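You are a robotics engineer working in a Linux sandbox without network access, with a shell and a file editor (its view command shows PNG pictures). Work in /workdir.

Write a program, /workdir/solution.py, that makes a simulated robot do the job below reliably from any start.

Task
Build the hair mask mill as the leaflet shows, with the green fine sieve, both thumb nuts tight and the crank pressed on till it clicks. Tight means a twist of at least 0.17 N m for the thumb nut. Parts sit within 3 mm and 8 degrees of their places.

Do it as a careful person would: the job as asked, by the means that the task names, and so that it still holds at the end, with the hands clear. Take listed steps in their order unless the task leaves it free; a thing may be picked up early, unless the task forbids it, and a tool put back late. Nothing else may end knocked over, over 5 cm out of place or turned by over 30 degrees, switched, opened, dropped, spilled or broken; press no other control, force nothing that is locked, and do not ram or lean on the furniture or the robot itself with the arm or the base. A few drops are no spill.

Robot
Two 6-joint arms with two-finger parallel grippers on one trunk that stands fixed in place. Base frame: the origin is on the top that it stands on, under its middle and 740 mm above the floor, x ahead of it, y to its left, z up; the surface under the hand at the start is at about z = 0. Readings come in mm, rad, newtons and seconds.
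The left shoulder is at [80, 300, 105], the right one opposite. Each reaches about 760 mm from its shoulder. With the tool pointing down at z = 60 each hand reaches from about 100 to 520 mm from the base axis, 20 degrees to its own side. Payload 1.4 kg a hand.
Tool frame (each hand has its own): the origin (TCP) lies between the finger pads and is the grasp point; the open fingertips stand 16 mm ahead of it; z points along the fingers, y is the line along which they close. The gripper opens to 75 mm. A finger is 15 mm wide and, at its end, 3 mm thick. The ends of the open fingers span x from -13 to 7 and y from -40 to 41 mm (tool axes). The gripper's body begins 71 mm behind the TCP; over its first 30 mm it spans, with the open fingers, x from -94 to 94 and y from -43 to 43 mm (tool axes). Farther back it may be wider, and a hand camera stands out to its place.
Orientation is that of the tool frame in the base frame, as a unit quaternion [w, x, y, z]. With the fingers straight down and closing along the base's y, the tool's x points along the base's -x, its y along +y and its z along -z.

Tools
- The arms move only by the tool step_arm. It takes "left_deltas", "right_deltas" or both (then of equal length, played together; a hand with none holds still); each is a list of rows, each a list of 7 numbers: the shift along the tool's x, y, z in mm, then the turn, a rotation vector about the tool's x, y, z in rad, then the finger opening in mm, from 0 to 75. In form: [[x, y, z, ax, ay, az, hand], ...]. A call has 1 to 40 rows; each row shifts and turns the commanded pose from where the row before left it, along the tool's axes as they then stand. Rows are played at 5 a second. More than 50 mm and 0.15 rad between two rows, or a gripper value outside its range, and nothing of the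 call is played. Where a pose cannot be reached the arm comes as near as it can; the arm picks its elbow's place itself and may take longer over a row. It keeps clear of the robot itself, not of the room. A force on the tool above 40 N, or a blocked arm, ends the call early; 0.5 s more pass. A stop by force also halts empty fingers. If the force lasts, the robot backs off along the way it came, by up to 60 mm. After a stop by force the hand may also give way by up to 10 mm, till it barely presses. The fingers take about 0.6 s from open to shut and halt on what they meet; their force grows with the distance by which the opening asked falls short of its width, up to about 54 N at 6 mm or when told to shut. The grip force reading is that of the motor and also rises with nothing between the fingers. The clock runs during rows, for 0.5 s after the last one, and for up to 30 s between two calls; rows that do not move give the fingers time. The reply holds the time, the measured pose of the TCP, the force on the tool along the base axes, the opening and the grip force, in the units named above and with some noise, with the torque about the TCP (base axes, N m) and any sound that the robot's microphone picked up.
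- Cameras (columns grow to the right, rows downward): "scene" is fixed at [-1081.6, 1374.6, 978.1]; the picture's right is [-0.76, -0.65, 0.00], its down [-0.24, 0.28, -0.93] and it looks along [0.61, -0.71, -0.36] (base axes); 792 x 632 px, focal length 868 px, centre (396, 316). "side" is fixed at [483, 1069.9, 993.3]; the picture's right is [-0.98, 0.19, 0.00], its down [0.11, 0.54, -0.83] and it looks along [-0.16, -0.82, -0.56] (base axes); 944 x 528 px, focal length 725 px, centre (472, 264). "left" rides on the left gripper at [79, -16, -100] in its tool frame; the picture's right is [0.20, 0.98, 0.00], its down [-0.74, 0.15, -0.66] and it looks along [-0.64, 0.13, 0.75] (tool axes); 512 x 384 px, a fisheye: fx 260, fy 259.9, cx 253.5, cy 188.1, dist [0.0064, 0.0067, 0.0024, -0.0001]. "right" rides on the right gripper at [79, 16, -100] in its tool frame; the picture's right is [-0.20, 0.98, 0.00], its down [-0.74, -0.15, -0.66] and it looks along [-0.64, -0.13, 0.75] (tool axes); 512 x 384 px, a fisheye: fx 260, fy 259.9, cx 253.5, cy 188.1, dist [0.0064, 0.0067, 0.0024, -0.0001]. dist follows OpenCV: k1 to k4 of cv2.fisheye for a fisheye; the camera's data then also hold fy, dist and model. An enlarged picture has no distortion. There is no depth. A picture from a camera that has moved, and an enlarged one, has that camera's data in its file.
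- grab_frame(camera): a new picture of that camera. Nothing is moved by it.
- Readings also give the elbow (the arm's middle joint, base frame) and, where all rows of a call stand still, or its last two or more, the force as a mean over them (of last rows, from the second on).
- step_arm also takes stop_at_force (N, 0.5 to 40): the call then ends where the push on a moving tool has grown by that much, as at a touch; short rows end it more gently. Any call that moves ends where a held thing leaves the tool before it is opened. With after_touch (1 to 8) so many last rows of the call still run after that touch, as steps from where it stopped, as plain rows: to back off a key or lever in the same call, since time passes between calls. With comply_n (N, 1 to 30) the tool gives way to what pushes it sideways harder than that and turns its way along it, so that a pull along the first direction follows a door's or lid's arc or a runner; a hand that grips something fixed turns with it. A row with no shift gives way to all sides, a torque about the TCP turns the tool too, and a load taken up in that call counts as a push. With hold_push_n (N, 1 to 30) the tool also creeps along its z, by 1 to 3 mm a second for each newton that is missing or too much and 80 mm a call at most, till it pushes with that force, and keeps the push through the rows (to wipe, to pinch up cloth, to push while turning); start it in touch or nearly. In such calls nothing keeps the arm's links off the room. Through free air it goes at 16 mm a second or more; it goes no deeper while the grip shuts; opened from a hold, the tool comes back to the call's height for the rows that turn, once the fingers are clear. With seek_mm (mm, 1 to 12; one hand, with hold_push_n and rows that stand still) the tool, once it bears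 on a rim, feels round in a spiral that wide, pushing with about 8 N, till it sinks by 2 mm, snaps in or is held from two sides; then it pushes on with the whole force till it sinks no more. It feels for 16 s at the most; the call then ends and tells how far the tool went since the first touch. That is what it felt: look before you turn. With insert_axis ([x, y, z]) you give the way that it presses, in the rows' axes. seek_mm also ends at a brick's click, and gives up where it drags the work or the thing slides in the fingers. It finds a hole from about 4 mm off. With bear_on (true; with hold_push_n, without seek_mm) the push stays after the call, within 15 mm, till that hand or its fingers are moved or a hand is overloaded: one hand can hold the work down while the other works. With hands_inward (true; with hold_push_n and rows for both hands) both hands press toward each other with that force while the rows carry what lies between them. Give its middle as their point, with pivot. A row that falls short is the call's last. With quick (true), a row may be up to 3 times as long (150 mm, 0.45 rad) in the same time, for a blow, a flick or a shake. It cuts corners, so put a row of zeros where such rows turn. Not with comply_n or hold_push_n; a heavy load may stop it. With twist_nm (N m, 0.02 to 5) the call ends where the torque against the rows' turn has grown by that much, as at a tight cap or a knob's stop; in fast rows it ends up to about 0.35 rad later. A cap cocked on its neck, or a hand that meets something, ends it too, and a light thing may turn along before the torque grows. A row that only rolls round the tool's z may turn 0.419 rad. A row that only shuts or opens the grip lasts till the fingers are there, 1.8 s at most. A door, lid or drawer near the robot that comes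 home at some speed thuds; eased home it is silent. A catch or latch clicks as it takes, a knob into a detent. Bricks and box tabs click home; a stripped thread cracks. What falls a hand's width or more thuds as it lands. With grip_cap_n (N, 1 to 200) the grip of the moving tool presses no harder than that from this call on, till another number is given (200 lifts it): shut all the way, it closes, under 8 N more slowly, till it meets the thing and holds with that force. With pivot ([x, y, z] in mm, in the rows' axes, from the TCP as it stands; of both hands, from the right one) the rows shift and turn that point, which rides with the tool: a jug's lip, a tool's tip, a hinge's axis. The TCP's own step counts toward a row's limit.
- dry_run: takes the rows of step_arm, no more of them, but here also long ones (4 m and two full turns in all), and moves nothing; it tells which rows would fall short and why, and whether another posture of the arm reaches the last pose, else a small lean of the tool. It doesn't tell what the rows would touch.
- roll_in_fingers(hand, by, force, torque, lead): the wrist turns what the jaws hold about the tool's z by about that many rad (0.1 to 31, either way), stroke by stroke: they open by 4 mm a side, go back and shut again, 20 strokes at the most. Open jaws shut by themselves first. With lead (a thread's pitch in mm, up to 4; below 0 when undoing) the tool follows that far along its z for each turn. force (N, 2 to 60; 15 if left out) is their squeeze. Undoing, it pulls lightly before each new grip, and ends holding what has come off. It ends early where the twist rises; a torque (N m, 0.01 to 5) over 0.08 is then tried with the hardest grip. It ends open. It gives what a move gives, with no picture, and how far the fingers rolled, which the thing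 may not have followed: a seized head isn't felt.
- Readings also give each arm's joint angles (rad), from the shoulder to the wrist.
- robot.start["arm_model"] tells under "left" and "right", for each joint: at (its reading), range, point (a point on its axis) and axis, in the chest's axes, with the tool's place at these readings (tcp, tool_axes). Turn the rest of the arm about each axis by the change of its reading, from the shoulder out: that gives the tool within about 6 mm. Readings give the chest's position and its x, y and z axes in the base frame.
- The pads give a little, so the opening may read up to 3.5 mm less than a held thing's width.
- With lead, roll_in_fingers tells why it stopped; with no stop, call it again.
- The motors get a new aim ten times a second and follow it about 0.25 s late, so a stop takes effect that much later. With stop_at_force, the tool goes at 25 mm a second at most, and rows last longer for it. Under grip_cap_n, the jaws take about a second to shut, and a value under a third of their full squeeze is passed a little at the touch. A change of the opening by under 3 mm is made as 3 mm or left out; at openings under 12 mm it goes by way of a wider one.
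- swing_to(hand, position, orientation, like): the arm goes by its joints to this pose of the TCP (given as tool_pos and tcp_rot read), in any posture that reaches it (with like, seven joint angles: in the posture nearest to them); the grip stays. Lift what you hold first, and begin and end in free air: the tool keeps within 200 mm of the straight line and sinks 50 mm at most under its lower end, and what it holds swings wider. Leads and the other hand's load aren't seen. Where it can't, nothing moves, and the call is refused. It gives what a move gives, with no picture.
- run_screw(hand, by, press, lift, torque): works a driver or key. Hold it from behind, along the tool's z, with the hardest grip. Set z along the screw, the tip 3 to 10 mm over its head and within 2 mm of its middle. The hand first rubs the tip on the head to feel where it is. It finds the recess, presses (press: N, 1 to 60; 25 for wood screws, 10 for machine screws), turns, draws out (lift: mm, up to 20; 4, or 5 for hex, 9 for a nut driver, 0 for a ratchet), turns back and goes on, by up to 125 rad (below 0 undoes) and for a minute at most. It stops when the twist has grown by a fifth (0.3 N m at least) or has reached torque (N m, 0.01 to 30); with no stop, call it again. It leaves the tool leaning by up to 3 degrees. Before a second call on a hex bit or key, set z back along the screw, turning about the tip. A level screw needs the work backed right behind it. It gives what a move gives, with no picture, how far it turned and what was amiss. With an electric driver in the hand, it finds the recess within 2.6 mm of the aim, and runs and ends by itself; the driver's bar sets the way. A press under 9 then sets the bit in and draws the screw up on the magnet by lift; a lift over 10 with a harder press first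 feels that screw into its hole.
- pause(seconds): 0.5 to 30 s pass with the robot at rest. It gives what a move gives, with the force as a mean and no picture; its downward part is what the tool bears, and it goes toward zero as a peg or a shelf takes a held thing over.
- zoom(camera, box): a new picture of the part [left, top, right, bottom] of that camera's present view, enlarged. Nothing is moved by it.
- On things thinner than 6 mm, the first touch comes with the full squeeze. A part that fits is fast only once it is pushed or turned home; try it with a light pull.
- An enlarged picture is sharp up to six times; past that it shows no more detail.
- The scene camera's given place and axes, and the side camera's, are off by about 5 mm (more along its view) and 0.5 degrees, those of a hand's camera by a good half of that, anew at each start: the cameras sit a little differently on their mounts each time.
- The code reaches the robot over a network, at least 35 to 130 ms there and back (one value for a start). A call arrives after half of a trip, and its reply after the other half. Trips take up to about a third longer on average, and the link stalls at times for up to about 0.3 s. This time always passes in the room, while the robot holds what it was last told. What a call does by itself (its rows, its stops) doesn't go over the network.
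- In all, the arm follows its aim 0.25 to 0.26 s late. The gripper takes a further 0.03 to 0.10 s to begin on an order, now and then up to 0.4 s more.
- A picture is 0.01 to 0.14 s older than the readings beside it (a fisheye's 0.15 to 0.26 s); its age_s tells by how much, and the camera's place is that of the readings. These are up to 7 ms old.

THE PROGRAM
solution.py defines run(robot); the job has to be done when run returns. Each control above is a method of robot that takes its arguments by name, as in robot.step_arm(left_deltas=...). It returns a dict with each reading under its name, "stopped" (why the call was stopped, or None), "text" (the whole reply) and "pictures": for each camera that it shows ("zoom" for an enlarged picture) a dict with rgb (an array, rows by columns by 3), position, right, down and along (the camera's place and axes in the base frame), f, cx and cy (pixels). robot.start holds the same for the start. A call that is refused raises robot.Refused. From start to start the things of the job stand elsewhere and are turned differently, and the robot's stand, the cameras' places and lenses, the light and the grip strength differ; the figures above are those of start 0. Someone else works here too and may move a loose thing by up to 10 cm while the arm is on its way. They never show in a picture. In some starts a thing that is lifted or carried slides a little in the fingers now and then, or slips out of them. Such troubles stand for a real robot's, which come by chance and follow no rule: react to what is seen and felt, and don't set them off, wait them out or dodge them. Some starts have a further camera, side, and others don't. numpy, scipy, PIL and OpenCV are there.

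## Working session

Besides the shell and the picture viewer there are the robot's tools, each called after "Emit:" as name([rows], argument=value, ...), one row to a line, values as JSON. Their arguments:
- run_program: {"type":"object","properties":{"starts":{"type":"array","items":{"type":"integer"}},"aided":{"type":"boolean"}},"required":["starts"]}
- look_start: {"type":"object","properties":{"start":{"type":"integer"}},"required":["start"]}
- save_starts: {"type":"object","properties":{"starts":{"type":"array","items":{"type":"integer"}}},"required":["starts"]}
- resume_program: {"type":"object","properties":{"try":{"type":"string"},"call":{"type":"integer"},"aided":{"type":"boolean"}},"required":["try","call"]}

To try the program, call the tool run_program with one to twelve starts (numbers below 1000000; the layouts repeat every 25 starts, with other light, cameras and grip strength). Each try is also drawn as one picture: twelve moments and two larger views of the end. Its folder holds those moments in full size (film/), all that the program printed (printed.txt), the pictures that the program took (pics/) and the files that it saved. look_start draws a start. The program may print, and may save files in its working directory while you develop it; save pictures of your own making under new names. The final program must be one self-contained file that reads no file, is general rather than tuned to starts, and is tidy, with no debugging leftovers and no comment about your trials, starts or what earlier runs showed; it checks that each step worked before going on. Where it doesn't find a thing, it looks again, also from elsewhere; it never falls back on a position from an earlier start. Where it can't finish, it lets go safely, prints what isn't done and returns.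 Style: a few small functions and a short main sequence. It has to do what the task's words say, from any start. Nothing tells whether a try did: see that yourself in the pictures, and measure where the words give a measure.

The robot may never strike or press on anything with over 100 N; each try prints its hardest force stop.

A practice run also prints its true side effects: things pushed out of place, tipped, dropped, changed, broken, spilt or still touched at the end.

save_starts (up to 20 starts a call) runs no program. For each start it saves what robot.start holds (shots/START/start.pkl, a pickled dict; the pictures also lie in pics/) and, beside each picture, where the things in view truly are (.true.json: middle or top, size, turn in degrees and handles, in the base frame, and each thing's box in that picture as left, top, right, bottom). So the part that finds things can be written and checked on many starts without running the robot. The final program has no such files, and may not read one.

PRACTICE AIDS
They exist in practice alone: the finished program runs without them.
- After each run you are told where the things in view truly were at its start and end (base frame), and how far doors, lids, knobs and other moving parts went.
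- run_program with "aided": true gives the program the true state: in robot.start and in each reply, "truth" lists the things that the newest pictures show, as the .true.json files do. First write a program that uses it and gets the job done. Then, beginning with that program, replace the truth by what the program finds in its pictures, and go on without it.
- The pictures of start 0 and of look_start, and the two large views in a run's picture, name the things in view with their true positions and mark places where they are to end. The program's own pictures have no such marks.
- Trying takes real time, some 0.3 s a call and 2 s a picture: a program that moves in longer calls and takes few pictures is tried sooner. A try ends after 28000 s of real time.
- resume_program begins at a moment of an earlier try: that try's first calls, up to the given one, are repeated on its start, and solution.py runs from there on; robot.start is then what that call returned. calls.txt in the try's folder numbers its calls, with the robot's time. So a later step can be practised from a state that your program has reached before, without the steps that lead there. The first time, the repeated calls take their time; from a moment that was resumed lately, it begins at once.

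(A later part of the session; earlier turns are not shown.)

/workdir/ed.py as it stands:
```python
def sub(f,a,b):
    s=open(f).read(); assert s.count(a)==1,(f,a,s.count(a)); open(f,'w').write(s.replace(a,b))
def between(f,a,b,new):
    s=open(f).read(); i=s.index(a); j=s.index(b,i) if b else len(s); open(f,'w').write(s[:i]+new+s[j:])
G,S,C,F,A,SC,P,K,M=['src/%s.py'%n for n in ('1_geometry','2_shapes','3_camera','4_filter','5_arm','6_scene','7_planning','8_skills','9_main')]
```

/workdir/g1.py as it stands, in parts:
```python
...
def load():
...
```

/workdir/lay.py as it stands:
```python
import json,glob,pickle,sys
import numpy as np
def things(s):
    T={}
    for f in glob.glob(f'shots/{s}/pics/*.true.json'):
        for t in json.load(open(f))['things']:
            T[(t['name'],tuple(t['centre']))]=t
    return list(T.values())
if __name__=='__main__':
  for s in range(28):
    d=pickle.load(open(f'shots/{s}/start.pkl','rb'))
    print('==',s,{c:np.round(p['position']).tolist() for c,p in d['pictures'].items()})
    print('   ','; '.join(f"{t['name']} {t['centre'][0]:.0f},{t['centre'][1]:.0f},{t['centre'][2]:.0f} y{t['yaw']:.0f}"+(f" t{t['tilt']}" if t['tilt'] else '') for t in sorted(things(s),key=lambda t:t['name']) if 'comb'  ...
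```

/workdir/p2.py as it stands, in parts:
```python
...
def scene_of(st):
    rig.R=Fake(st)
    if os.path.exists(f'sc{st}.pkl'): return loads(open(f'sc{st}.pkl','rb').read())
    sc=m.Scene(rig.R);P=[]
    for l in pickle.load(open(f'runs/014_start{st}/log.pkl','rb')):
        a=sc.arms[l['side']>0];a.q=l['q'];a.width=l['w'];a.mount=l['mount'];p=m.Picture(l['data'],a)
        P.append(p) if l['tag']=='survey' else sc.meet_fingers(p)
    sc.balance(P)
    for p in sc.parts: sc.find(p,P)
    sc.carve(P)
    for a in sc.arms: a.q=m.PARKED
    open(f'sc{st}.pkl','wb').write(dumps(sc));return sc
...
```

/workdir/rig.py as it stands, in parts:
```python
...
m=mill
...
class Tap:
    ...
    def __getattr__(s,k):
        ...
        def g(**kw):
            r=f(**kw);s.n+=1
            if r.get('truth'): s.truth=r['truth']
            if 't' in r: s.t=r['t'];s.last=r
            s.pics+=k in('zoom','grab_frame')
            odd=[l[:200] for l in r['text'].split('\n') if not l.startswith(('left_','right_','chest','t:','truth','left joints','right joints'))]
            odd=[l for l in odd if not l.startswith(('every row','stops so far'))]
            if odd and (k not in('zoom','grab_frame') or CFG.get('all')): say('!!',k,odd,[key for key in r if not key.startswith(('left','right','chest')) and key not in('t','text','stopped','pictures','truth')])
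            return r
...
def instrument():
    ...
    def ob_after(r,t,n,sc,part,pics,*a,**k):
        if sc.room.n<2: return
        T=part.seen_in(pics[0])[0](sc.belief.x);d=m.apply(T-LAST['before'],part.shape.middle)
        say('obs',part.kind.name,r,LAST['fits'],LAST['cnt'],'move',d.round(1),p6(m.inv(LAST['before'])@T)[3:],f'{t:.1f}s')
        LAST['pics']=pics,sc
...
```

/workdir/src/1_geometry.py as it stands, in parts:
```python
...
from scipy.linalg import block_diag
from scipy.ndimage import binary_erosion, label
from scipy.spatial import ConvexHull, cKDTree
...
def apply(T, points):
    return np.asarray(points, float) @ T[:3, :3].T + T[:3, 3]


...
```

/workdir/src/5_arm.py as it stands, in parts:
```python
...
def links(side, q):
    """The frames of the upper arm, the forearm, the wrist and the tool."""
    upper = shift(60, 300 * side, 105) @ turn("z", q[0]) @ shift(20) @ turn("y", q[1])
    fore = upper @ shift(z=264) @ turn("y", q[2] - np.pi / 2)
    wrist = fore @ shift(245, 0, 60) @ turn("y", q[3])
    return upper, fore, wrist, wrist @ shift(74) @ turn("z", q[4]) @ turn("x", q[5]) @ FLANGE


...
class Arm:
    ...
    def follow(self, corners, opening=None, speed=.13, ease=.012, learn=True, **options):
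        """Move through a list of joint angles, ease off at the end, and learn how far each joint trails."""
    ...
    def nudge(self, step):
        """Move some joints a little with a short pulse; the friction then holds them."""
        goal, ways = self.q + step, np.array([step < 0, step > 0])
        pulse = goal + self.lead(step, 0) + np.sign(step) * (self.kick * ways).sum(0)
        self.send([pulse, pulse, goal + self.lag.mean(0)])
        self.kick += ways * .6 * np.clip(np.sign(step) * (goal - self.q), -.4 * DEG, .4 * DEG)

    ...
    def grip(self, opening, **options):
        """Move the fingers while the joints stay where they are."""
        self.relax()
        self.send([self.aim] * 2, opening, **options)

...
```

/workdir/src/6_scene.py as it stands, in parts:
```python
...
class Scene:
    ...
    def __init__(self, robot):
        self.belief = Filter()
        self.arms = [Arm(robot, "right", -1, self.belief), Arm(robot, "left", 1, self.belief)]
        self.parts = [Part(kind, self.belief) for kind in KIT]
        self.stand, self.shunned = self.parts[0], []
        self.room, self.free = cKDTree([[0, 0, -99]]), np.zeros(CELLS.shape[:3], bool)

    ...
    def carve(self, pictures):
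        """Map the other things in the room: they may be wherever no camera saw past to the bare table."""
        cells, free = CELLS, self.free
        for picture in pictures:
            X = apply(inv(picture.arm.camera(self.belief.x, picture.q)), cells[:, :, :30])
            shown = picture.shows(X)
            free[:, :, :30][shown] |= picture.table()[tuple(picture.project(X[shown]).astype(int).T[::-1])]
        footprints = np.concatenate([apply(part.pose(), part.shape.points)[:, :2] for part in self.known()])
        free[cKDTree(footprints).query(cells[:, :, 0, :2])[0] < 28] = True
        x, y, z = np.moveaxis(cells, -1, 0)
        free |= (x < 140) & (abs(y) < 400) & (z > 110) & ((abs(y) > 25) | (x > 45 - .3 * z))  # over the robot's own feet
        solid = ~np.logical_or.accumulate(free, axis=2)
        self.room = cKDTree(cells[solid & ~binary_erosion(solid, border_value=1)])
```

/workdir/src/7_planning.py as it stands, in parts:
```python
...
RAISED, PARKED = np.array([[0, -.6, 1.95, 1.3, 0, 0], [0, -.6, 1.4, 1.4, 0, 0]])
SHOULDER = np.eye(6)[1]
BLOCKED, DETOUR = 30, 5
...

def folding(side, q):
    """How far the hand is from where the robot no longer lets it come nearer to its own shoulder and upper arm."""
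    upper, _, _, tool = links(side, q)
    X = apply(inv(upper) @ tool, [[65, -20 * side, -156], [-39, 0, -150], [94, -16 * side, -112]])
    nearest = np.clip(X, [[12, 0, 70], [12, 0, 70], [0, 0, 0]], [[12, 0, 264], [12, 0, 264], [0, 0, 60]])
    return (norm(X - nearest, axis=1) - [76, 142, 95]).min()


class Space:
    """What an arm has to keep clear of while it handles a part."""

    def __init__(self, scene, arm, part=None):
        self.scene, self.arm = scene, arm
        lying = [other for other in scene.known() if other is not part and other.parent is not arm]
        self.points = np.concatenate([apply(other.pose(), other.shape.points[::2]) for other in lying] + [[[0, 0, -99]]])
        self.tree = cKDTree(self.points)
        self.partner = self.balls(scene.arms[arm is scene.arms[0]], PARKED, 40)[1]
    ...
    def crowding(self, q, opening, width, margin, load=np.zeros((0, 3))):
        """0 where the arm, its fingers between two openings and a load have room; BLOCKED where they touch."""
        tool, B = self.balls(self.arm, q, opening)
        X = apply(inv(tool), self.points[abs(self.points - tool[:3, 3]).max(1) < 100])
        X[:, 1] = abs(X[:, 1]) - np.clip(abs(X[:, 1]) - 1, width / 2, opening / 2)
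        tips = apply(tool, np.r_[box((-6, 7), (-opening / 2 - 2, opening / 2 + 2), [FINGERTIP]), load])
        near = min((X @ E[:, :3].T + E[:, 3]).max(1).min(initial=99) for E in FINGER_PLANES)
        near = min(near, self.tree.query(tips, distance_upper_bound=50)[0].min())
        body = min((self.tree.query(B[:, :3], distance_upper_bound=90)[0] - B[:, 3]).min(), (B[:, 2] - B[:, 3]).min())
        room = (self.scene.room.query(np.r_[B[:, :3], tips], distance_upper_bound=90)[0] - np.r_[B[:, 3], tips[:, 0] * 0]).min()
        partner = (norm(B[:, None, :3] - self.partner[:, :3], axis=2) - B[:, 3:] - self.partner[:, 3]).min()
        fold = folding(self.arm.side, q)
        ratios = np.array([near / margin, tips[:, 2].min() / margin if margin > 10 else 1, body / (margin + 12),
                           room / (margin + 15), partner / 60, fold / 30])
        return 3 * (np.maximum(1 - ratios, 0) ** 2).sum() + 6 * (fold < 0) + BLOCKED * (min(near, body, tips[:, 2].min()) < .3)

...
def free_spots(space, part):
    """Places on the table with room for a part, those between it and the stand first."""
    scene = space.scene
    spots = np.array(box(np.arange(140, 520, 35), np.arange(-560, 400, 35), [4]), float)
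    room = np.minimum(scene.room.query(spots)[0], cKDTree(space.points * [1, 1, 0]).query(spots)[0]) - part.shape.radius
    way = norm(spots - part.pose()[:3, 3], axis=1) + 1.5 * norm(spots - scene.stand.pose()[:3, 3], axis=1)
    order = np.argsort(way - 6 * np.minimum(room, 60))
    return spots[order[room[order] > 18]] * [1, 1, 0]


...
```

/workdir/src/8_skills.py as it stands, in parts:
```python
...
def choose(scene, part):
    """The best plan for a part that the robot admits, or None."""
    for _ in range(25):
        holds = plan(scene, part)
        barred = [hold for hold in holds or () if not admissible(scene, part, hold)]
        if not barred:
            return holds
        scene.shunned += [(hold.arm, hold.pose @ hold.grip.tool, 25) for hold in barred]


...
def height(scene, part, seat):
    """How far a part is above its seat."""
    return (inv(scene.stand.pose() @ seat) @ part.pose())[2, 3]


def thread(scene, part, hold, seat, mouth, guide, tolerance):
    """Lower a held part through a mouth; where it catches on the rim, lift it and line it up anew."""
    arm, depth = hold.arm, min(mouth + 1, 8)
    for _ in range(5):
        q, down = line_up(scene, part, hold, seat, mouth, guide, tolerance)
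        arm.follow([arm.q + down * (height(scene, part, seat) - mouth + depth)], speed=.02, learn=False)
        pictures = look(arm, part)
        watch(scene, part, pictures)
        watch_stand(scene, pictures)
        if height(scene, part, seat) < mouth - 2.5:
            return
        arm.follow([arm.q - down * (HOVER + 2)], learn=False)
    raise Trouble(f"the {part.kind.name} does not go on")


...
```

```bash
cd /workdir; cat > g5.py <<'EOF'
from g1 import *
from scipy.optimize import least_squares
B,Fq,C=load()
Bq=np.array([b[0] for b in B if 'body' in b[1]]);Fq=np.array(Fq)
LB,LF=(np.array([m.links(-1,q) for q in Q]) for Q in (Bq,Fq))
# hand: corners of fingers (sym in y), camera, motor
h0=np.array([-70,50,-65, 0,50,-60, 0,35,0, 94,20,-105,0, 65,20,-156,0, -44,-150,15],float)
def hand(h):
    P=[[*h[0:3],0],[h[0],-h[1],h[2],0],[*h[3:6],0],[h[3],-h[4],h[5],0],[*h[6:9],0],[h[6],-h[7],h[8],0],h[9:13],h[13:17],[h[17],0,h[18],h[19]]]
    return np.array(P,float)
c0=np.array([10,36,-146,406,40, 0,30,65, 60,40,40,70, 0,0,0,264,60],float)
def caps(c):
    return [([c[0],0,c[1]],[c[2],0,c[3]],c[4],0),([c[5],0,0],[c[5],0,c[6]],c[7],0),([c[8],-300-c[9],c[10]],[c[8],-300+c[9],c[10]],c[11],0),([c[12],0,c[13]],[c[14],0,c[15]],c[16],1)]
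def dist(p,L):
    H=hand(p)
    X=np.einsum('nij,kj->nki',L[:,3,:3,:3],H[:,:3])+L[:,3,None,:3,3]
    U=np.einsum('nji,nkj->nki',L[:,0,:3,:3],X-L[:,0,None,:3,3])
    D=[]
    for a,b,r,f in caps(p[len(h0):]):
        Y=(U if f else X)-a;d=np.array(b)-a;t=np.clip(Y@d/(d@d),0,1)
        D.append(np.linalg.norm(Y-t[...,None]*d,axis=2)-H[:,3]-r)
    return np.stack(D,2).reshape(len(L),-1)
p0=np.r_[h0,c0];p=p0.copy()
for tau in (8,4,2):
    near=LF[dist(p,LF).min(1)<40]
    def smin(D): 
        mn=D.min(1);w=np.exp(-(D-mn[:,None])/tau);return (w*D).sum(1)/w.sum(1)
    def res(p): return np.r_[smin(dist(p,LB)),np.minimum(smin(dist(p,near)),0),(p-p0)*.15]
    p=least_squares(res,p,loss='soft_l1',f_scale=4,max_nfev=14).x
    db,df=dist(p,LB).min(1),dist(p,LF).min(1)
    print(tau,len(near),np.percentile(db,[1,5,25,50,75,95,99]),(df<-5).sum(),flush=True)
print(hand(p).round());print(*caps(p[len(h0):].round()),sep='\n')
print(np.bincount(dist(p,LB).argmin(1),minlength=36).reshape(9,-1))
EOF
time ./r g5.py | sed 's/np.float64//g'
```

```text
8 4332 [-18.11 -10.59  -5.92  -3.41  -0.34  34.99  87.59] 93
4 5242 [-14.22  -7.39  -2.98  -0.57   2.26  37.59  90.94] 32
2 4932 [-13.35  -6.63  -2.51   0.01   2.79  38.48  90.91] 28
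[[ -79.   49.  -63.    0.]
 [ -79.  -49.  -63.    0.]
 [  -6.   50.  -56.    0.]
 [  -6.  -50.  -56.    0.]
 [  -6.   32.   -9.    0.]
 [  -6.  -32.   -9.    0.]
 [  87.   19. -112.   -3.]
 [  75.   15. -127.   -8.]
 [ -61.    0.  -82.   17.]]
([(35.0), 0, (29.0)], [(-139.0), 0, (409.0)], (40.0), 0)
([(-37.0), 0, 0], [(-37.0), 0, (7.0)], (111.0), 0)
([(64.0), (-376.0), (40.0)], [(64.0), (-224.0), (40.0)], (57.0), 0)
([(-3.0), 0, (-1.0)], [(-34.0), 0, (262.0)], (68.0), 1)
[[ 62  38   7  22]
 [ 31   6   8  26]
 [ 30  11  13  55]
 [  7   4  30  76]
 [ 36  62  65  24]
 [ 14  19  97  24]
 [101  26  10 105]
 [  1   0   0   3]
 [ 23   1   0   0]]
real	0m28.886s
user	0m28.776s
sys	0m0.068s
```

```bash
cd /workdir; cat > /tmp/e.py <<'EOF'
from ed import *
between(P,'def folding(side, q):','class Space:','''def folding(side, q):
    """About how far the hand is from where the robot stops it before its mast, its feet or its own upper arm."""
    upper, _, _, tool = links(side, q)
    X = apply(tool, [*box((-79, -6), (-50, 50), [-60]), *box([-6], (-32, 32), [-9]), (87, -19 * side, -112), (-50, 0, -254)])
    rods = np.array([*TRUNK, apply(upper, [[-3, 0, 0], [-34, 0, 262]])])
    along, X = rods[:, 1] - rods[:, 0], X[:, None] - rods[:, 0]
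    share = np.clip((X * along).sum(2) / (along ** 2).sum(1), 0, 1)
    return (norm(X - share[..., None] * along, axis=2) - [42, 75, 57, 57, 68]).min()


''')
sub(P,'SHOULDER = np.eye(6)[1]','''TRUNK = [[(35, 0, 29), (-139, 0, 409)], [(0, 0, 0), (0, 0, 20)], *(box([64], (224 * s, 376 * s), [40]) for s in (1, -1))]
SHOULDER = np.eye(6)[1]''')
EOF
./r /tmp/e.py; cat > g6.py <<'EOF'
from g1 import *
B,Fq,C=load()
db=np.array([m.folding(-1,b[0]) for b in B if 'body' in b[1]]);df=np.array([m.folding(-1,q) for q in Fq])
print(np.percentile(db,[1,5,25,50,75,90,95,99]),np.percentile(df,[.1,1,5]))
do=np.array([m.folding(-1,b[0]) for b in B if 'body' not in b[1]]);print(do.round())
for q in (m.PARKED,m.RAISED,*m.VIEWS): print(m.folding(-1,q))
EOF
./r g6.py
```

```text
[-12.15  -8.33  -3.87  -1.2    1.75   4.83   7.63  16.85] [-8.21 -1.54  4.9 ]
[40. 16.  3. 18. 23. 21.  1.  3. 21. 12. 29.  4. 52.  8. 53. 17. 19. 23. 66. -8. 16. 47. 12.]
109.24103608673195
55.00818984251933
153.43337178312817
215.27941880941808
217.9148053377432
172.60432777166628
100.9796922803211
127.91020768924167
121.46462144207757
```

```bash
cd /workdir; cat > /tmp/e.py <<'EOF'
from ed import *
sub(G,'from scipy.ndimage import binary_erosion, label','from scipy.ndimage import binary_erosion, distance_transform_edt, label, map_coordinates')
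sub(SC,'self.room, self.free = cKDTree([[0, 0, -99]]), np.zeros(CELLS.shape[:3], bool)','self.room, self.free = np.full(CELLS.shape[:3], 99.), np.zeros(CELLS.shape[:3], bool)')
sub(SC,'''        self.room = cKDTree(cells[solid & ~binary_erosion(solid, border_value=1)])''','''        self.room = 10 * np.where(solid, 1 - distance_transform_edt(solid), distance_transform_edt(~solid))

    def clearance(self, points):
        """How far some points are from the other things in the room."""
        return map_coordinates(self.room, (points - CELLS[0, 0, 0]).T / 10, order=1, mode="nearest")''')
sub(P,'''        room = (self.scene.room.query(np.r_[B[:, :3], tips], distance_upper_bound=90)[0] - np.r_[B[:, 3], tips[:, 0] * 0]).min()''','''        room = min((self.scene.clearance(B[:, :3]) - B[:, 3]).min(), self.scene.clearance(tips).min())''')
sub(P,'scene.room.query(spots)[0]','scene.clearance(spots)')
sub(P,'6 * (fold < 0)','6 * (fold < 5)')
sub(K,'''    for _ in range(25):
        holds = plan''','''    for _ in range(40):
        holds = plan''')
sub(K,'hold.pose @ hold.grip.tool, 25) for hold in barred','hold.pose @ hold.grip.tool, 10) for hold in barred')
sub(K,'''    arm, depth = hold.arm, min(mouth + 1, 8)
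''','''    arm, depth = hold.arm, min(mouth - part.kind.proud + 1, 8)
''')
sub(K,'''        arm.follow([arm.q + down * (height(scene, part, seat) - mouth + depth)], speed=.02, learn=False)
''','''        goal = arm.q + down * (height(scene, part, seat) - mouth + depth)
        arm.follow([goal], speed=.02, learn=False)
        if (goal - arm.q) @ SHOULDER > .3 * DEG:
            arm.nudge((goal - arm.q) * SHOULDER)
''')
sub('rig.py','if sc.room.n<2: return','if not sc.free.any(): return')
sub('rig.py',"('every row','stops so far')","('every row','stops so far','head pan')")
EOF
./r /tmp/e.py; grep -n "head" runs/027_start1*/log.txt | head -3; awk '$1>=58 && $1<=118' runs/027_start112/log.txt | cut -c1-200 | grep -v " obs " | head -70
```

```text
runs/027_start100/log.txt:1:   1 !! swing_to ['head pan, tilt: [-0.41, 1.087]'] ['head pan, tilt']
runs/027_start100/log.txt:2:   2 !! swing_to ['head pan, tilt: [-0.41, 1.087]'] ['head pan, tilt']
runs/027_start100/log.txt:3:   3   !! step_arm ['head pan, tilt: [-0.41, 1.087]'] ['head pan, tilt']
  58   follow right [ 0.98  0.4   1.49  0.94  0.05 -0.05] err [ 0.1  0.9  0.2 -0.2  0.2  0. ] F [3.3, 4.2, 2.1]
  58   THREAD cup true [278.0, 48.0, 47.0] y-140.0 t5
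  61    follow right [ 0.98  0.35  1.58  0.85  0.04 -0.05] err [-0.   1.  -0.1 -0.  -0.3  0. ] F [5.0, 8.0, 1.1]
  65    settle 2.72 -> 0.51 in 4
  68    settle 2.24 -> 0.61 in 1
  70    rel cup [ 0.5  0.1  9.5 -0.2  1.  -0. ] true [282.0, 49.0, 53.0] y-140.0 t2
  71    follow right [ 0.98  0.37  1.59  0.84  0.04 -0.06] err [ 0.  -0.5 -0.   0.   0.  -0. ] F [-1.2, -3.2, 1.0]
  73    rel cup [-0.8  0.   2.7 -0.3  2.  -0. ] true [281.0, 48.0, 46.0] y-140.0 t3
  74    follow right [ 0.98  0.35  1.59  0.84  0.04 -0.06] err [ 0.   0.7 -0.   0.   0.   0. ] F [1.0, 2.1, -2.9]
  77    settle 2.55 -> 0.63 in 1
  79    rel cup [ 0.9  0.3 10.8 -0.2  0.8  0. ] true [282.0, 49.0, 54.0] y-140.0 t1
  80    follow right [ 0.98  0.37  1.59  0.84  0.04 -0.06] err [ 0.1 -0.9  0.  -0.  -0.1  0. ] F [-0.7, -1.5, 1.0]
  82    rel cup [-0.3  0.3  5.2 -0.3  1.6 -0. ] true [281.0, 49.0, 49.0] y-140.0 t2
  83    follow right [ 0.99  0.34  1.59  0.84  0.04 -0.06] err [-0.1  0.7 -0.   0.   0.1 -0. ] F [4.0, 5.1, -0.6]
  92    settle 1.76 -> 0.88 in 7
  94    rel cup [ 1.8  0.6 10.3 -0.5  0.7  0. ] true [282.0, 50.0, 54.0] y-139.0 t1
  95    follow right [ 0.99  0.37  1.59  0.83  0.04 -0.07] err [ 0.1 -0.7 -0.   0.  -0.   0. ] F [-0.1, -3.6, 0.9]
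  97    rel cup [ 0.4  0.5  3.6 -0.6  1.7 -0. ] true [281.0, 50.0, 47.0] y-139.0 t2
  98    follow right [ 0.99  0.34  1.59  0.83  0.04 -0.07] err [-0.   0.8  0.  -0.   0.  -0. ] F [2.2, 2.3, -1.0]
 101    settle 1.76 -> 0.96 in 1
 103    rel cup [ 1.2  0.5  6.9 -0.6  1.2 -0. ] true [282.0, 50.0, 50.0] y-139.0 t2
 104    follow right [ 0.99  0.37  1.59  0.83  0.04 -0.08] err [ 0.  -0.6  0.   0.  -0.   0.1] F [-0.8, -2.2, 0.2]
 106    rel cup [ 0.5  0.6  3.7 -0.7  1.6 -0. ] true [281.0, 50.0, 47.0] y-139.0 t2
 107    follow right [ 0.99  0.34  1.59  0.83  0.04 -0.08] err [-0.   0.7  0.  -0.   0.  -0. ] F [3.0, 2.5, -1.6]
 110    settle 1.75 -> 0.70 in 1
 112    rel cup [ 1.2  0.3  7.3 -0.8  1.1  0. ] true [282.0, 50.0, 51.0] y-139.0 t2
 113    follow right [ 0.99  0.37  1.59  0.83  0.04 -0.08] err [ 0.  -0.7 -0.1  0.   0.   0.1] F [-1.4, -4.0, 0.4]
 115    rel cup [ 0.7  0.4  4.4 -0.8  1.5 -0. ] true [281.0, 50.0, 48.0] y-139.0 t2
 116    follow right [ 0.99  0.34  1.59  0.83  0.04 -0.08] err [-0.   0.7  0.1 -0.   0.  -0. ] F [2.7, 2.1, -1.6]
 116   TROUBLE in thread the cup does not go on
 116  >> Trying again: the cup does not go on.
 116  RECOVER cup true [281.0, 50.0, 48.0] y-139.0 t2
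 117   follow right [ 0.99  0.35  1.42  1.01  0.04 -0.08] err [-0.   0.5  0.5 -0.3  0.  -0. ] F [-0.3, -1.2, -4.7]
 117   SET_DOWN cup true [280.0, 49.0, 87.0] y-139.0 t3
 118    route 3 0.8s
```

```bash
cd /workdir; sed -i "s/if os.path.exists(f'sc{st}.pkl'): return loads(open(f'sc{st}.pkl','rb').read())/if os.path.exists(f'sc{st}.pkl'): sc=loads(open(f'sc{st}.pkl','rb').read());sc.carve([]);return sc/" p2.py; timeout 200 ./r p2.py 12 22 2>&1 | tail -30; ./r lay.py | cut -c1-230
```

```text
== 12 [276.21  49.46   0.06]
paddle       l lean40 at [ 103. -176.] c2.8 -> l lean40 at [276.  49.] c1.3 1.2s True
bridge bar   l lean0 at [220. 232.] c1.8 -> l lean0 at [276.  49.] c4.8 0.2s True
  stroke left 10.0 210.0 -29.6
  stroke left 10.0 168.0 -23.9
crank        l lean26 at [366. 213.] c4.2 -> l lean46 at [385. 179.] c0.0 0.5s True
crank        l lean10 at [385. 179.] c0.4 -> l lean10 at [276.  49.] c1.8 0.1s True
== 22 [233.52 -97.84   0.09]
  stroke right 10.0 182.0 -25.7
  stroke right 10.0 182.0 -25.2
crank        l lean34 at [90. 25.] c0.4 -> l lean38 at [140. 101.] c0.3 0.4s True
crank        r lean20 at [140. 101.] c0.2 -> r lean20 at [234. -98.] c1.3 0.1s True
== 0 {'scene': [-1082.0, 1375.0, 978.0], 'right': [322.0, -278.0, 224.0], 'left': [320.0, 278.0, 217.0], 'side': [483.0, 1070.0, 993.0]}
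    bridge bar 432,-259,5 y-106; brush back 291,212,16 y-90; brush frame 423,403,4 y2; catch cup 164,-223,29 y136; crank 446,-52,10 y73 t90; fine sieve 154,-471,13 y179; mill hopper 317,-454,23 y9; mill paddle 310,-587,36 y-100; m
== 1 {'scene': [580.0, 962.0, 1193.0], 'right': [322.0, -277.0, 228.0], 'left': [320.0, 278.0, 221.0], 'side': [-1614.0, 1884.0, 1540.0]}
    bridge bar 205,150,5 y-160; brush back 291,412,16 y-90; catch cup 136,-164,29 y-172; coarse sieve 266,-152,13 y-90; crank 414,173,10 y-119 t90; fine sieve 380,-202,13 y85; mill hopper 411,-319,23 y153; mill paddle 147,-426,36 
== 2 {'scene': [-863.0, 1278.0, 1396.0], 'right': [322.0, -277.0, 223.0], 'left': [320.0, 278.0, 207.0], 'side': [582.0, 174.0, 1394.0]}
    bridge bar 424,11,5 y-81; brush back 291,412,16 y-90; catch cup 449,-147,29 y-85; coarse sieve 266,-152,13 y-90; crank 192,5,10 y-124 t90; fine sieve 357,-136,13 y-85; mill hopper 406,-269,23 y-22; mill paddle 234,-408,36 y-17
== 3 {'scene': [469.0, -572.0, 1357.0], 'right': [320.0, -283.0, 226.0], 'left': [320.0, 279.0, 218.0], 'side': [-1338.0, 1394.0, 466.0]}
    bridge bar 471,-493,5 y103; brush back 291,112,16 y-90; brush cushion 283,303,6 y-5; brush frame 423,303,4 y2; catch cup 125,-530,29 y61; crank 431,-156,10 y-138 t90; fine sieve 120,-634,13 y-141; mill hopper 376,-555,23 y88; 
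== 4 {'scene': [566.0, 914.0, 1236.0], 'right': [321.0, -279.0, 223.0], 'left': [320.0, 277.0, 215.0], 'side': [-1293.0, 1480.0, 1531.0]}
    bridge bar 375,-185,5 y92; brush back 291,412,16 y-90; catch cup 137,-25,29 y90; coarse sieve 266,-152,13 y-90; crank 468,-36,10 y173 t90; fine sieve 481,-329,13 y-45; mill hopper 200,-249,23 y175; mill paddle 307,-424,36 y-5;
== 5 {'scene': [-889.0, 1684.0, 1017.0], 'right': [321.0, -279.0, 224.0], 'left': [320.0, 277.0, 216.0], 'side': [-1768.0, 1961.0, 1423.0]}
    bridge bar 432,11,5 y-101; brush back 241,462,16 y-90; catch cup 347,-347,29 y-127; crank 432,287,10 y-54 t90; fine sieve 280,-197,13 y-53; leaflet 583,-72,133 y-90; leaflet 583,518,133 y-90; mill hopper 28,-126,23 y-171; mill
== 6 {'scene': [-1217.0, 1478.0, 1034.0], 'right': [321.0, -279.0, 223.0], 'left': [320.0, 277.0, 214.0], 'side': [-208.0, 1404.0, 1309.0]}
    bridge bar 449,91,5 y-54; brush back 291,412,16 y-90; catch cup 381,-147,29 y62; coarse sieve 266,-152,13 y-90; crank 139,47,10 y-74 t90; fine sieve 186,-104,13 y4; mill hopper 292,-316,23 y92; mill paddle 160,-349,36 y-105; s
== 7 {'scene': [-1073.0, 1178.0, 1400.0], 'right': [322.0, -278.0, 222.0], 'left': [320.0, 278.0, 214.0], 'side': [567.0, -40.0, 1398.0]}
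    bridge bar 453,62,5 y-132; brush back 291,412,16 y-90; catch cup 157,3,29 y-150; coarse sieve 266,-152,13 y-90; crank 449,-78,10 y-91 t90; fine sieve 227,-303,13 y-98; mill hopper 461,-352,23 y-83; mill paddle 349,-429,36 y-53
== 8 {'scene': [422.0, 620.0, 1468.0], 'right': [322.0, -278.0, 223.0], 'left': [321.0, 278.0, 215.0], 'side': [-1646.0, 2379.0, 447.0]}
    bridge bar 191,23,5 y-104; brush back 291,412,16 y-90; catch cup 483,-397,29 y73; coarse sieve 266,-152,13 y-90; crank 471,171,10 y137 t90; fine sieve 326,-430,13 y-76; mill hopper 406,-207,23 y-71; mill paddle 179,-416,36 y25
== 9 {'scene': [299.0, -336.0, 1427.0], 'right': [320.0, -278.0, 225.0], 'left': [319.0, 277.0, 208.0], 'side': [-1228.0, 1051.0, 1429.0]}
    bridge bar 364,-27,5 y-101; catch cup 119,0,29 y74; crank 304,162,10 y98 t90; fine sieve 228,107,13 y-73; leaflet 534,418,133 y-90; leaflet 505,-139,133 y-90; mill hopper 251,-305,23 y-11; mill paddle 409,-427,36 y124; spacer 
== 10 {'scene': [605.0, 1506.0, 352.0], 'right': [322.0, -278.0, 223.0], 'left': [319.0, 278.0, 215.0], 'side': [-642.0, 2265.0, 405.0]}
    bridge bar 460,-84,5 y-61; brush back 291,412,16 y-90; catch cup 478,-407,29 y-52; coarse sieve 266,-152,13 y-90; crank 477,86,10 y108 t90; fine sieve 204,63,13 y107; leaflet 633,-122,133 y-90; mill hopper 350,-268,23 y-19; mi
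== 11 {'scene': [381.0, -387.0, 1436.0], 'right': [322.0, -278.0, 223.0], 'left': [320.0, 279.0, 214.0], 'side': [-1465.0, 2344.0, 708.0]}
    bridge bar 435,-44,5 y98; brush back 291,312,16 y-90; catch cup 425,-405,29 y-35; coarse sieve 266,-252,13 y-90; crank 545,79,10 y-119 t90; fine sieve 302,90,13 y179; mill hopper 205,-86,23 y88; mill paddle 199,-392,36 y-10; s
== 12 {'scene': [-787.0, 1621.0, 1126.0], 'right': [321.0, -279.0, 224.0], 'left': [321.0, 278.0, 218.0], 'side': [-1115.0, 2522.0, 938.0]}
    bridge bar 225,230,5 y143; brush back 241,462,16 y-90; catch cup 236,-353,29 y83; crank 358,232,10 y168 t90; fine sieve 126,-75,13 y-5; leaflet 566,-119,133 y-91; mill hopper 344,-197,23 y-17; mill paddle 105,-172,36 y-171; sp
== 13 {'scene': [-595.0, 1303.0, 1466.0], 'right': [322.0, -278.0, 223.0], 'left': [321.0, 277.0, 214.0], 'side': [352.0, 722.0, 1465.0]}
    bridge bar 417,80,5 y100; brush back 241,462,16 y-90; catch cup 428,-329,29 y-8; crank 184,46,10 y-100 t90; fine sieve 328,-80,13 y-168; leaflet 583,-72,133 y-90; mill hopper 304,-209,23 y-6; mill paddle 160,-258,36 y-106; spa
== 14 {'scene': [-1184.0, 1613.0, 1251.0], 'right': [320.0, -278.0, 230.0], 'left': [320.0, 278.0, 230.0], 'side': [575.0, 556.0, 1308.0]}
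    bridge bar 145,9,5 y-23; brush back 291,212,16 y-90; brush frame 423,403,4 y2; catch cup 216,-153,29 y93; crank 459,-69,10 y109 t90; fine sieve 456,-284,13 y86; mill hopper 367,-453,23 y11; mill paddle 65,-418,36 y119; mill st
== 15 {'scene': [-842.0, 1774.0, 892.0], 'right': [322.0, -278.0, 223.0], 'left': [320.0, 278.0, 209.0], 'side': [-931.0, 2648.0, 702.0]}
    bridge bar 200,196,5 y3; brush back 291,462,16 y-90; catch cup 435,270,29 y-167; coarse sieve 266,-102,13 y-90; crank 427,-10,10 y-51 t90; fine sieve 129,-112,13 y79; mill hopper 264,-242,23 y1; mill paddle 456,-244,36 y146; s
== 16 {'scene': [-587.0, 1672.0, 939.0], 'right': [321.0, -278.0, 222.0], 'left': [320.0, 278.0, 214.0], 'side': [-1588.0, 1351.0, 720.0]}
    bridge bar 171,28,5 y-68; brush back 291,362,16 y-90; catch cup 441,61,29 y-57; coarse sieve 266,-202,13 y-90; crank 206,162,10 y-70 t90; fine sieve 355,-195,13 y-92; mill hopper 310,-305,23 y-3; mill paddle 495,-441,36 y-118;
== 17 {'scene': [182.0, 1666.0, 416.0], 'right': [322.0, -278.0, 223.0], 'left': [321.0, 278.0, 220.0], 'side': [-1408.0, 1275.0, 1551.0]}
    bridge bar 405,110,5 y-135; brush back 291,312,16 y-90; catch cup 180,-46,29 y88; coarse sieve 266,-252,13 y-90; crank 199,105,10 y-135 t90; fine sieve 428,-255,13 y154; mill hopper 335,-387,23 y154; mill paddle 175,-422,36 y-
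== 18 {'scene': [492.0, 533.0, 1413.0], 'right': [320.0, -279.0, 225.0], 'left': [320.0, 277.0, 217.0], 'side': [-1437.0, 1144.0, 1111.0]}
    bridge bar 179,66,5 y158; brush back 291,312,16 y-90; catch cup 393,-245,29 y171; coarse sieve 266,-252,13 y-90; crank 192,-90,10 y-71 t90; fine sieve 446,-3,13 y-50; mill hopper 408,-379,23 y-39; mill paddle 146,-354,36 y158;
== 19 {'scene': [-81.0, -18.0, 641.0], 'right': [322.0, -278.0, 223.0], 'left': [321.0, 277.0, 215.0], 'side': [-72.0, 1339.0, 1227.0]}
    bridge bar 238,-111,5 y98; brush back 291,312,16 y-90; catch cup 340,-308,29 y7; coarse sieve 266,-252,13 y-90; crank 484,-42,10 y-73 t90; fine sieve 199,-444,13 y-18; mill hopper 387,-456,23 y-25; mill paddle 460,-232,36 y-10
== 20 {'scene': [-1409.0, 1310.0, 1519.0], 'right': [321.0, -278.0, 224.0], 'left': [320.0, 278.0, 216.0], 'side': [-306.0, 1602.0, 1519.0]}
    bridge bar 462,13,5 y5; brush back 291,312,16 y-90; catch cup 366,-259,29 y-154; coarse sieve 266,-252,13 y-90; crank 317,111,10 y33 t90; fine sieve 178,-70,13 y114; mill hopper 382,-490,23 y142; mill paddle 96,-443,36 y-26; s
== 21 {'scene': [-1303.0, 1223.0, 1026.0], 'right': [81.0, -521.0, 223.0], 'left': [321.0, 278.0, 215.0], 'side': [-280.0, 1167.0, 1367.0]}
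    bridge bar 425,-238,5 y92; brush back 291,212,16 y-90; brush cushion 283,403,6 y-5; brush frame 423,403,4 y2; catch cup 173,-539,29 y103; crank 217,-139,10 y-105 t90; fine sieve 403,-610,13 y-122; mill hopper 351,-458,23 y-9; 
== 22 {'scene': [-1657.0, 1146.0, 1544.0], 'right': [320.0, -277.0, 222.0], 'left': [320.0, 278.0, 231.0], 'side': [514.0, -271.0, 1295.0]}
    bridge bar 338,66,5 y147; catch cup 215,-436,29 y176; crank 105,43,10 y103 t90; fine sieve 55,-477,13 y107; leaflet 533,-222,133 y-90; leaflet 533,368,133 y-90; mill hopper 291,-298,23 y-15; mill paddle 80,-174,36 y162; spacer
== 23 {'scene': [419.0, -197.0, 1419.0], 'right': [321.0, -278.0, 223.0], 'left': [320.0, 277.0, 215.0], 'side': [-1568.0, 1636.0, 1231.0]}
    bridge bar 467,48,5 y-60; brush back 291,462,16 y-90; catch cup 384,-105,29 y-46; coarse sieve 266,-102,13 y-90; crank 474,212,10 y89 t90; fine sieve 171,-37,13 y169; mill hopper 381,-298,23 y177; mill paddle 279,-187,36 y-94;
== 24 {'scene': [-719.0, 1516.0, 1260.0], 'right': [322.0, -278.0, 223.0], 'left': [321.0, 278.0, 215.0], 'side': [-1160.0, 1752.0, 739.0]}
    bridge bar 399,53,5 y118; brush back 241,462,16 y-90; catch cup 358,-92,29 y-77; crank 121,108,10 y108 t90; fine sieve 80,-166,13 y63; leaflet 583,518,133 y-90; mill hopper 324,-252,23 y-26; mill paddle 149,-333,36 y57; spacer
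== 25 {'scene': [-83.0, -29.0, 642.0], 'right': [321.0, -278.0, 224.0], 'left': [320.0, 278.0, 219.0], 'side': [588.0, 654.0, 1217.0]}
    bridge bar 432,-259,5 y-106; brush back 291,212,16 y-90; brush frame 423,403,4 y2; catch cup 164,-223,29 y136; crank 446,-52,10 y73 t90; fine sieve 154,-471,13 y179; mill hopper 317,-454,23 y9; mill paddle 310,-587,36 y-100; m
== 26 {'scene': [-1408.0, 1125.0, 1239.0], 'right': [322.0, -278.0, 228.0], 'left': [320.0, 278.0, 220.0], 'side': [595.0, 239.0, 1400.0]}
    bridge bar 205,150,5 y-160; brush back 291,412,16 y-90; catch cup 136,-164,29 y-172; coarse sieve 266,-152,13 y-90; crank 414,173,10 y-119 t90; fine sieve 380,-202,13 y85; mill hopper 411,-319,23 y153; mill paddle 147,-426,36 
== 27 {'scene': [598.0, -193.0, 1306.0], 'right': [322.0, -278.0, 223.0], 'left': [321.0, 278.0, 207.0], 'side': [-903.0, 1148.0, 1478.0]}
    bridge bar 424,11,5 y-81; brush back 291,412,16 y-90; catch cup 449,-147,29 y-85; coarse sieve 266,-152,13 y-90; crank 192,5,10 y-124 t90; fine sieve 357,-136,13 y-85; mill hopper 406,-269,23 y-22; mill paddle 234,-408,36 y-17
```

```bash
cd /workdir; echo '{"skip":0,"keep":0}' > cfg.json; cat solution.py
```

```text
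import sys;sys.path.insert(0,'/workdir')
import rig,exp
def run(robot): rig.run(robot,exp.main)
```

Emit:
run_program(starts=[122,124], aided=true)

```text
start 122: the program ran to its end; ended at 1193 s after 718 calls; force stops 0; side effects: none; picture: runs/029_start122/film.png
truly, at the start (base frame, mm): catch cup middle [215.0, -436.0, 29.0], turned 176.0 degrees; mill hopper middle [291.0, -298.0, 23.0], turned -15.0 degrees; fine sieve middle [55.0, -477.0, 13.0], turned 107.0 degrees; mill paddle middle [80.0, -174.0, 36.0], turned 162.0 degrees; bridge bar middle [338.0, 66.0, 5.0], turned 147.0 degrees; spacer ring middle [382.0, -408.0, 5.0], turned -160.0 degrees; thumb nut middle [327.0, -61.0, 7.0], turned 177.0 degrees; thumb nut middle [216.0, 41.0, 7.0], turned -21.0 degrees; crank middle [105.0, 43.0, 10.0], turned 103.0 degrees; red comb row middle [311.0, 297.0, 21.0], turned -90.0 degrees; yellow comb row middle [311.0, 261.0, 21.0], turned -90.0 degrees; blue comb row middle [311.0, 333.0, 21.0], turned -90.0 degrees; leaflet middle [533.0, -222.0, 133.0], turned -90.0 degrees; leaflet middle [533.0, 368.0, 133.0], turned -90.0 degrees; green comb row middle [311.0, 369.0, 21.0], turned -90.0 degrees; thumb screw middle [296.0, 198.0, 16.0], turned -90.0 degrees
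truly, at the end (base frame, mm): catch cup middle [228.0, -103.0, 43.0], turned -66.0 degrees; mill hopper middle [228.0, -103.0, 97.0], turned 89.0 degrees; fine sieve middle [228.0, -102.0, 90.0], turned -78.0 degrees; mill paddle middle [226.0, -101.0, 116.0], turned -98.0 degrees; bridge bar middle [228.0, -102.0, 125.0], turned -90.0 degrees; spacer ring middle [229.0, -102.0, 134.0], turned 174.0 degrees; thumb nut middle [230.0, -42.0, 137.0], turned -12.0 degrees; thumb nut middle [229.0, -162.0, 137.0], turned -70.0 degrees; crank middle [229.0, -120.0, 159.0], turned -91.0 degrees; brush back middle [191.0, 312.0, 16.0], turned -90.0 degrees; red comb row middle [311.0, 297.0, 21.0], turned -90.0 degrees; blue comb row middle [311.0, 333.0, 21.0], turned -90.0 degrees; yellow comb row middle [311.0, 261.0, 21.0], turned -90.0 degrees; thumb screw middle [296.0, 198.0, 16.0], turned -90.0 degrees; green comb row middle [311.0, 369.0, 21.0], turned -90.0 degrees; coarse sieve middle [166.0, -252.0, 13.0], turned -90.0 degrees
 656  >> Trying again: the crank is not where it was.
 669  >> Trying again: the left arm was stopped: out of reach.
 718 >> The mill is built.
 718 calls 718 pics 239 t 1193 wall 1515 cpu 121

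start 124: the program ran to its end; ended at 465 s after 247 calls; force stops 0; side effects: none; picture: runs/029_start124/film.png
truly, at the start (base frame, mm): catch cup middle [358.0, -92.0, 29.0], turned -77.0 degrees; mill hopper middle [324.0, -252.0, 23.0], turned -26.0 degrees; fine sieve middle [80.0, -166.0, 13.0], turned 63.0 degrees; mill paddle middle [149.0, -333.0, 36.0], turned 57.0 degrees; bridge bar middle [399.0, 53.0, 5.0], turned 118.0 degrees; spacer ring middle [111.0, -45.0, 5.0], turned 27.0 degrees; thumb nut middle [262.0, 225.0, 7.0], turned 78.0 degrees; thumb nut middle [154.0, -9.0, 7.0], turned -107.0 degrees; crank middle [121.0, 108.0, 10.0], turned 108.0 degrees; thumb screw middle [346.0, 348.0, 16.0], turned -90.0 degrees; yellow comb row middle [361.0, 411.0, 21.0], turned -90.0 degrees; red comb row middle [361.0, 447.0, 21.0], turned -90.0 degrees; blue comb row middle [361.0, 483.0, 21.0], turned -90.0 degrees; green comb row middle [361.0, 519.0, 21.0], turned -90.0 degrees; brush back middle [241.0, 462.0, 16.0], turned -90.0 degrees; leaflet middle [583.0, 518.0, 133.0], turned -90.0 degrees
truly, at the end (base frame, mm): catch cup middle [281.0, 49.0, 43.0], turned -69.0 degrees; mill hopper middle [281.0, 48.0, 97.0], turned 90.0 degrees; fine sieve middle [281.0, 48.0, 90.0], turned 171.0 degrees; mill paddle middle [149.0, -333.0, 36.0], turned 57.0 degrees; bridge bar middle [399.0, 53.0, 5.0], turned 118.0 degrees; thumb nut middle [262.0, 225.0, 7.0], turned 78.0 degrees; crank middle [121.0, 108.0, 10.0], turned 108.0 degrees; thumb screw middle [346.0, 348.0, 16.0], turned -90.0 degrees; yellow comb row middle [361.0, 411.0, 21.0], turned -90.0 degrees; brush back middle [241.0, 462.0, 16.0], turned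 -90.0 degrees; red comb row middle [361.0, 447.0, 21.0], turned -90.0 degrees; coarse sieve middle [216.0, -102.0, 13.0], turned -90.0 degrees; blue comb row middle [361.0, 483.0, 21.0], turned -90.0 degrees; mill stand middle [281.0, 48.0, 70.0], turned -90.0 degrees; green comb row middle [361.0, 519.0, 21.0], turned -90.0 degrees
 245 >> Stopped: the paddle could not be fitted.
 247 >> Not done: paddle, bridge bar, thumb nut, thumb nut, spacer ring, crank.
 247 calls 247 pics 82 t 465 wall 482 cpu 103
```

```bash
cd /workdir; awk '$1>=225' runs/029_start124/log.txt | cut -c1-250 | tail -50
```

```text
 225   route 3 0.9s
 226   follow right [ 0.42 -0.36  1.98  1.38  0.56  1.92] err [ 0.1 -0.3  0.1  0.5 -0.1  0.5] F [4.0, -1.2, 3.3]
 227    obs paddle True [0.51] 88 move [ 1.1  0.4 -0.2] [ 0.  -0.  -0.3] 0.1s
 227    obs paddle False [0.0] 1 move [ 0.1 -0.1 -0. ] [-0.  0. -0.] 0.0s
 227   find paddle True [ 136. -338.    0.] true [149.0, -333.0, 36.0] y57.0 t0 0.2s
 227  plan paddle NONE 1.2s
 227  SEARCH paddle 
 228   route 3 0.9s
 229   follow right [ 0.38 -0.18  1.92  1.39 -0.81 -1.7 ] err [ 0.1  0.2 -0.2 -0.3 -0.1  0.1] F [-3.5, -0.1, -3.1]
 231   route 3 0.8s
 232   follow right [ 0.42 -0.36  1.98  1.38  0.56  1.92] err [ 0.1 -0.  -0.1  0.8 -0.1 -0. ] F [3.7, -0.9, 3.0]
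 233    obs paddle True [0.52] 86 move [-1.8 -1.3  0.1] [ 0.  -0.  -0.2] 0.1s
 233    obs paddle False [0.0] 1 move [ 0.1 -0.  -0. ] [-0.  0. -0.] 0.0s
 233   find paddle True [ 136. -338.    0.] true [149.0, -333.0, 36.0] y57.0 t0 0.2s
 233  plan paddle NONE 1.2s
 233  SEARCH paddle 
 234   route 3 0.9s
 235   follow right [ 0.38 -0.18  1.92  1.39 -0.81 -1.7 ] err [-0.   0.1  0.1 -0.4  0.1  0.3] F [-2.7, -1.9, -3.3]
 237   route 3 0.8s
 238   follow right [ 0.42 -0.36  1.98  1.38  0.56  1.92] err [-0.1  0.  -0.2  0.8  0.1 -0.1] F [4.8, -0.4, 4.0]
 239    obs paddle True [0.45] 91 move [-0.4 -0.8 -0. ] [0.  0.  0.1] 0.1s
 239    obs paddle False [0.0] 1 move [ 0.1 -0.  -0. ] [-0. -0. -0.] 0.0s
 239   find paddle True [ 137. -338.    0.] true [149.0, -333.0, 36.0] y57.0 t0 0.2s
 239  plan paddle NONE 1.2s
 239  SEARCH paddle 
 240   route 3 0.9s
 241   follow right [ 0.38 -0.18  1.92  1.39 -0.81 -1.7 ] err [-0.  -0.  -0.3 -0.2  0.2  0. ] F [-4.1, -1.7, -4.9]
 243   route 3 0.9s
 244   follow right [ 0.42 -0.36  1.98  1.38  0.56  1.92] err [ 0.1  0.  -0.1  0.8 -0.1  0.2] F [4.8, -1.1, 3.6]
 245    obs paddle True [0.5] 96 move [ 1.4  0.5 -0.2] [ 0.   0.  -0.3] 0.1s
 245    obs paddle False [0.0] 1 move [ 0.1 -0.1 -0. ] [-0. -0. -0.] 0.0s
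 245   find paddle True [ 136. -338.    0.] true [149.0, -333.0, 36.0] y57.0 t0 0.2s
 245  plan paddle NONE 1.3s
 245 TROUBLE in mount the paddle could not be fitted
 245 >> Stopped: the paddle could not be fitted.
 246 route 3 0.6s
 247 follow right [ 0.  -0.6  1.4  1.4  0.   0. ] err [ 0.3 -0.2 -0.4 -0.3 -1.3  0.1] F [0.3, -0.7, -3.1]
 247 >> Not done: paddle, bridge bar, thumb nut, thumb nut, spacer ring, crank.
 247 calls 247 pics 82 t 465 wall 482 cpu 103
```

```bash
cd /workdir; grep -n -E "MOUNT|TROUBLE|>>|!!|stroke|FASTEN" runs/029_start122/log.txt | cut -c1-230 | head -90
```

```text
29:  38 MOUNT cup t=97 cpu=20
69:  72 MOUNT hopper t=152 cpu=24
115: 109 MOUNT fine sieve t=196 cpu=29
160: 142 MOUNT paddle t=244 cpu=35
220: 180 MOUNT bridge bar t=288 cpu=43
302: 229 MOUNT thumb nut t=345 cpu=53
362: 264 FASTEN thumb nut true [231.0, -42.0, 143.0] y16.0 t0
363: 264  stroke right 10.0 168.0 0.3s
532: 390    !! step_arm ['stopped in row 4 (right hand): the torque grew by the amount asked; the commanded pose is now the measured one'] ['stopped in row 4 (right hand)']
545: 399    !! step_arm ['stopped in row 5 (right hand): the torque grew by the amount asked; the commanded pose is now the measured one'] ['stopped in row 5 (right hand)']
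549: 403 MOUNT thumb nut t=668 cpu=75
613: 451 FASTEN thumb nut true [231.0, -161.0, 143.0] y-44.0 t0
614: 451  stroke right 10.0 168.0 0.3s
797: 576    !! step_arm ['stopped in row 5 (right hand): the torque grew by the amount asked; the commanded pose is now the measured one'] ['stopped in row 5 (right hand)']
811: 585    !! step_arm ['stopped in row 4 (right hand): the torque grew by the amount asked; the commanded pose is now the measured one'] ['stopped in row 4 (right hand)']
815: 589 MOUNT spacer ring t=1006 cpu=96
885: 627 MOUNT crank t=1050 cpu=103
912: 656  TROUBLE in pick the crank is not where it was
913: 656  >> Trying again: the crank is not where it was.
920: 662    !! dry_run ['left hand would fall short: row 3 (row 3: joint 4 at its end (1 is at the shoulder); short by 21.0 mm and 0.07 rad; another posture of the arm reaches the last pose)'] []
924: 668     !! step_arm ['left hand out of reach, approached as far as the arm can: row 23 (row 23: joint 4 at its end (1 is at the shoulder); short by 21.0 mm and 0.14 rad)'] []
925: 669    TROUBLE in send the left arm was stopped: out of reach
926: 669  >> Trying again: the left arm was stopped: out of reach.
1005: 711     !! step_arm ['heard: snap'] ['heard']
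1014: 718 >> The mill is built.
```

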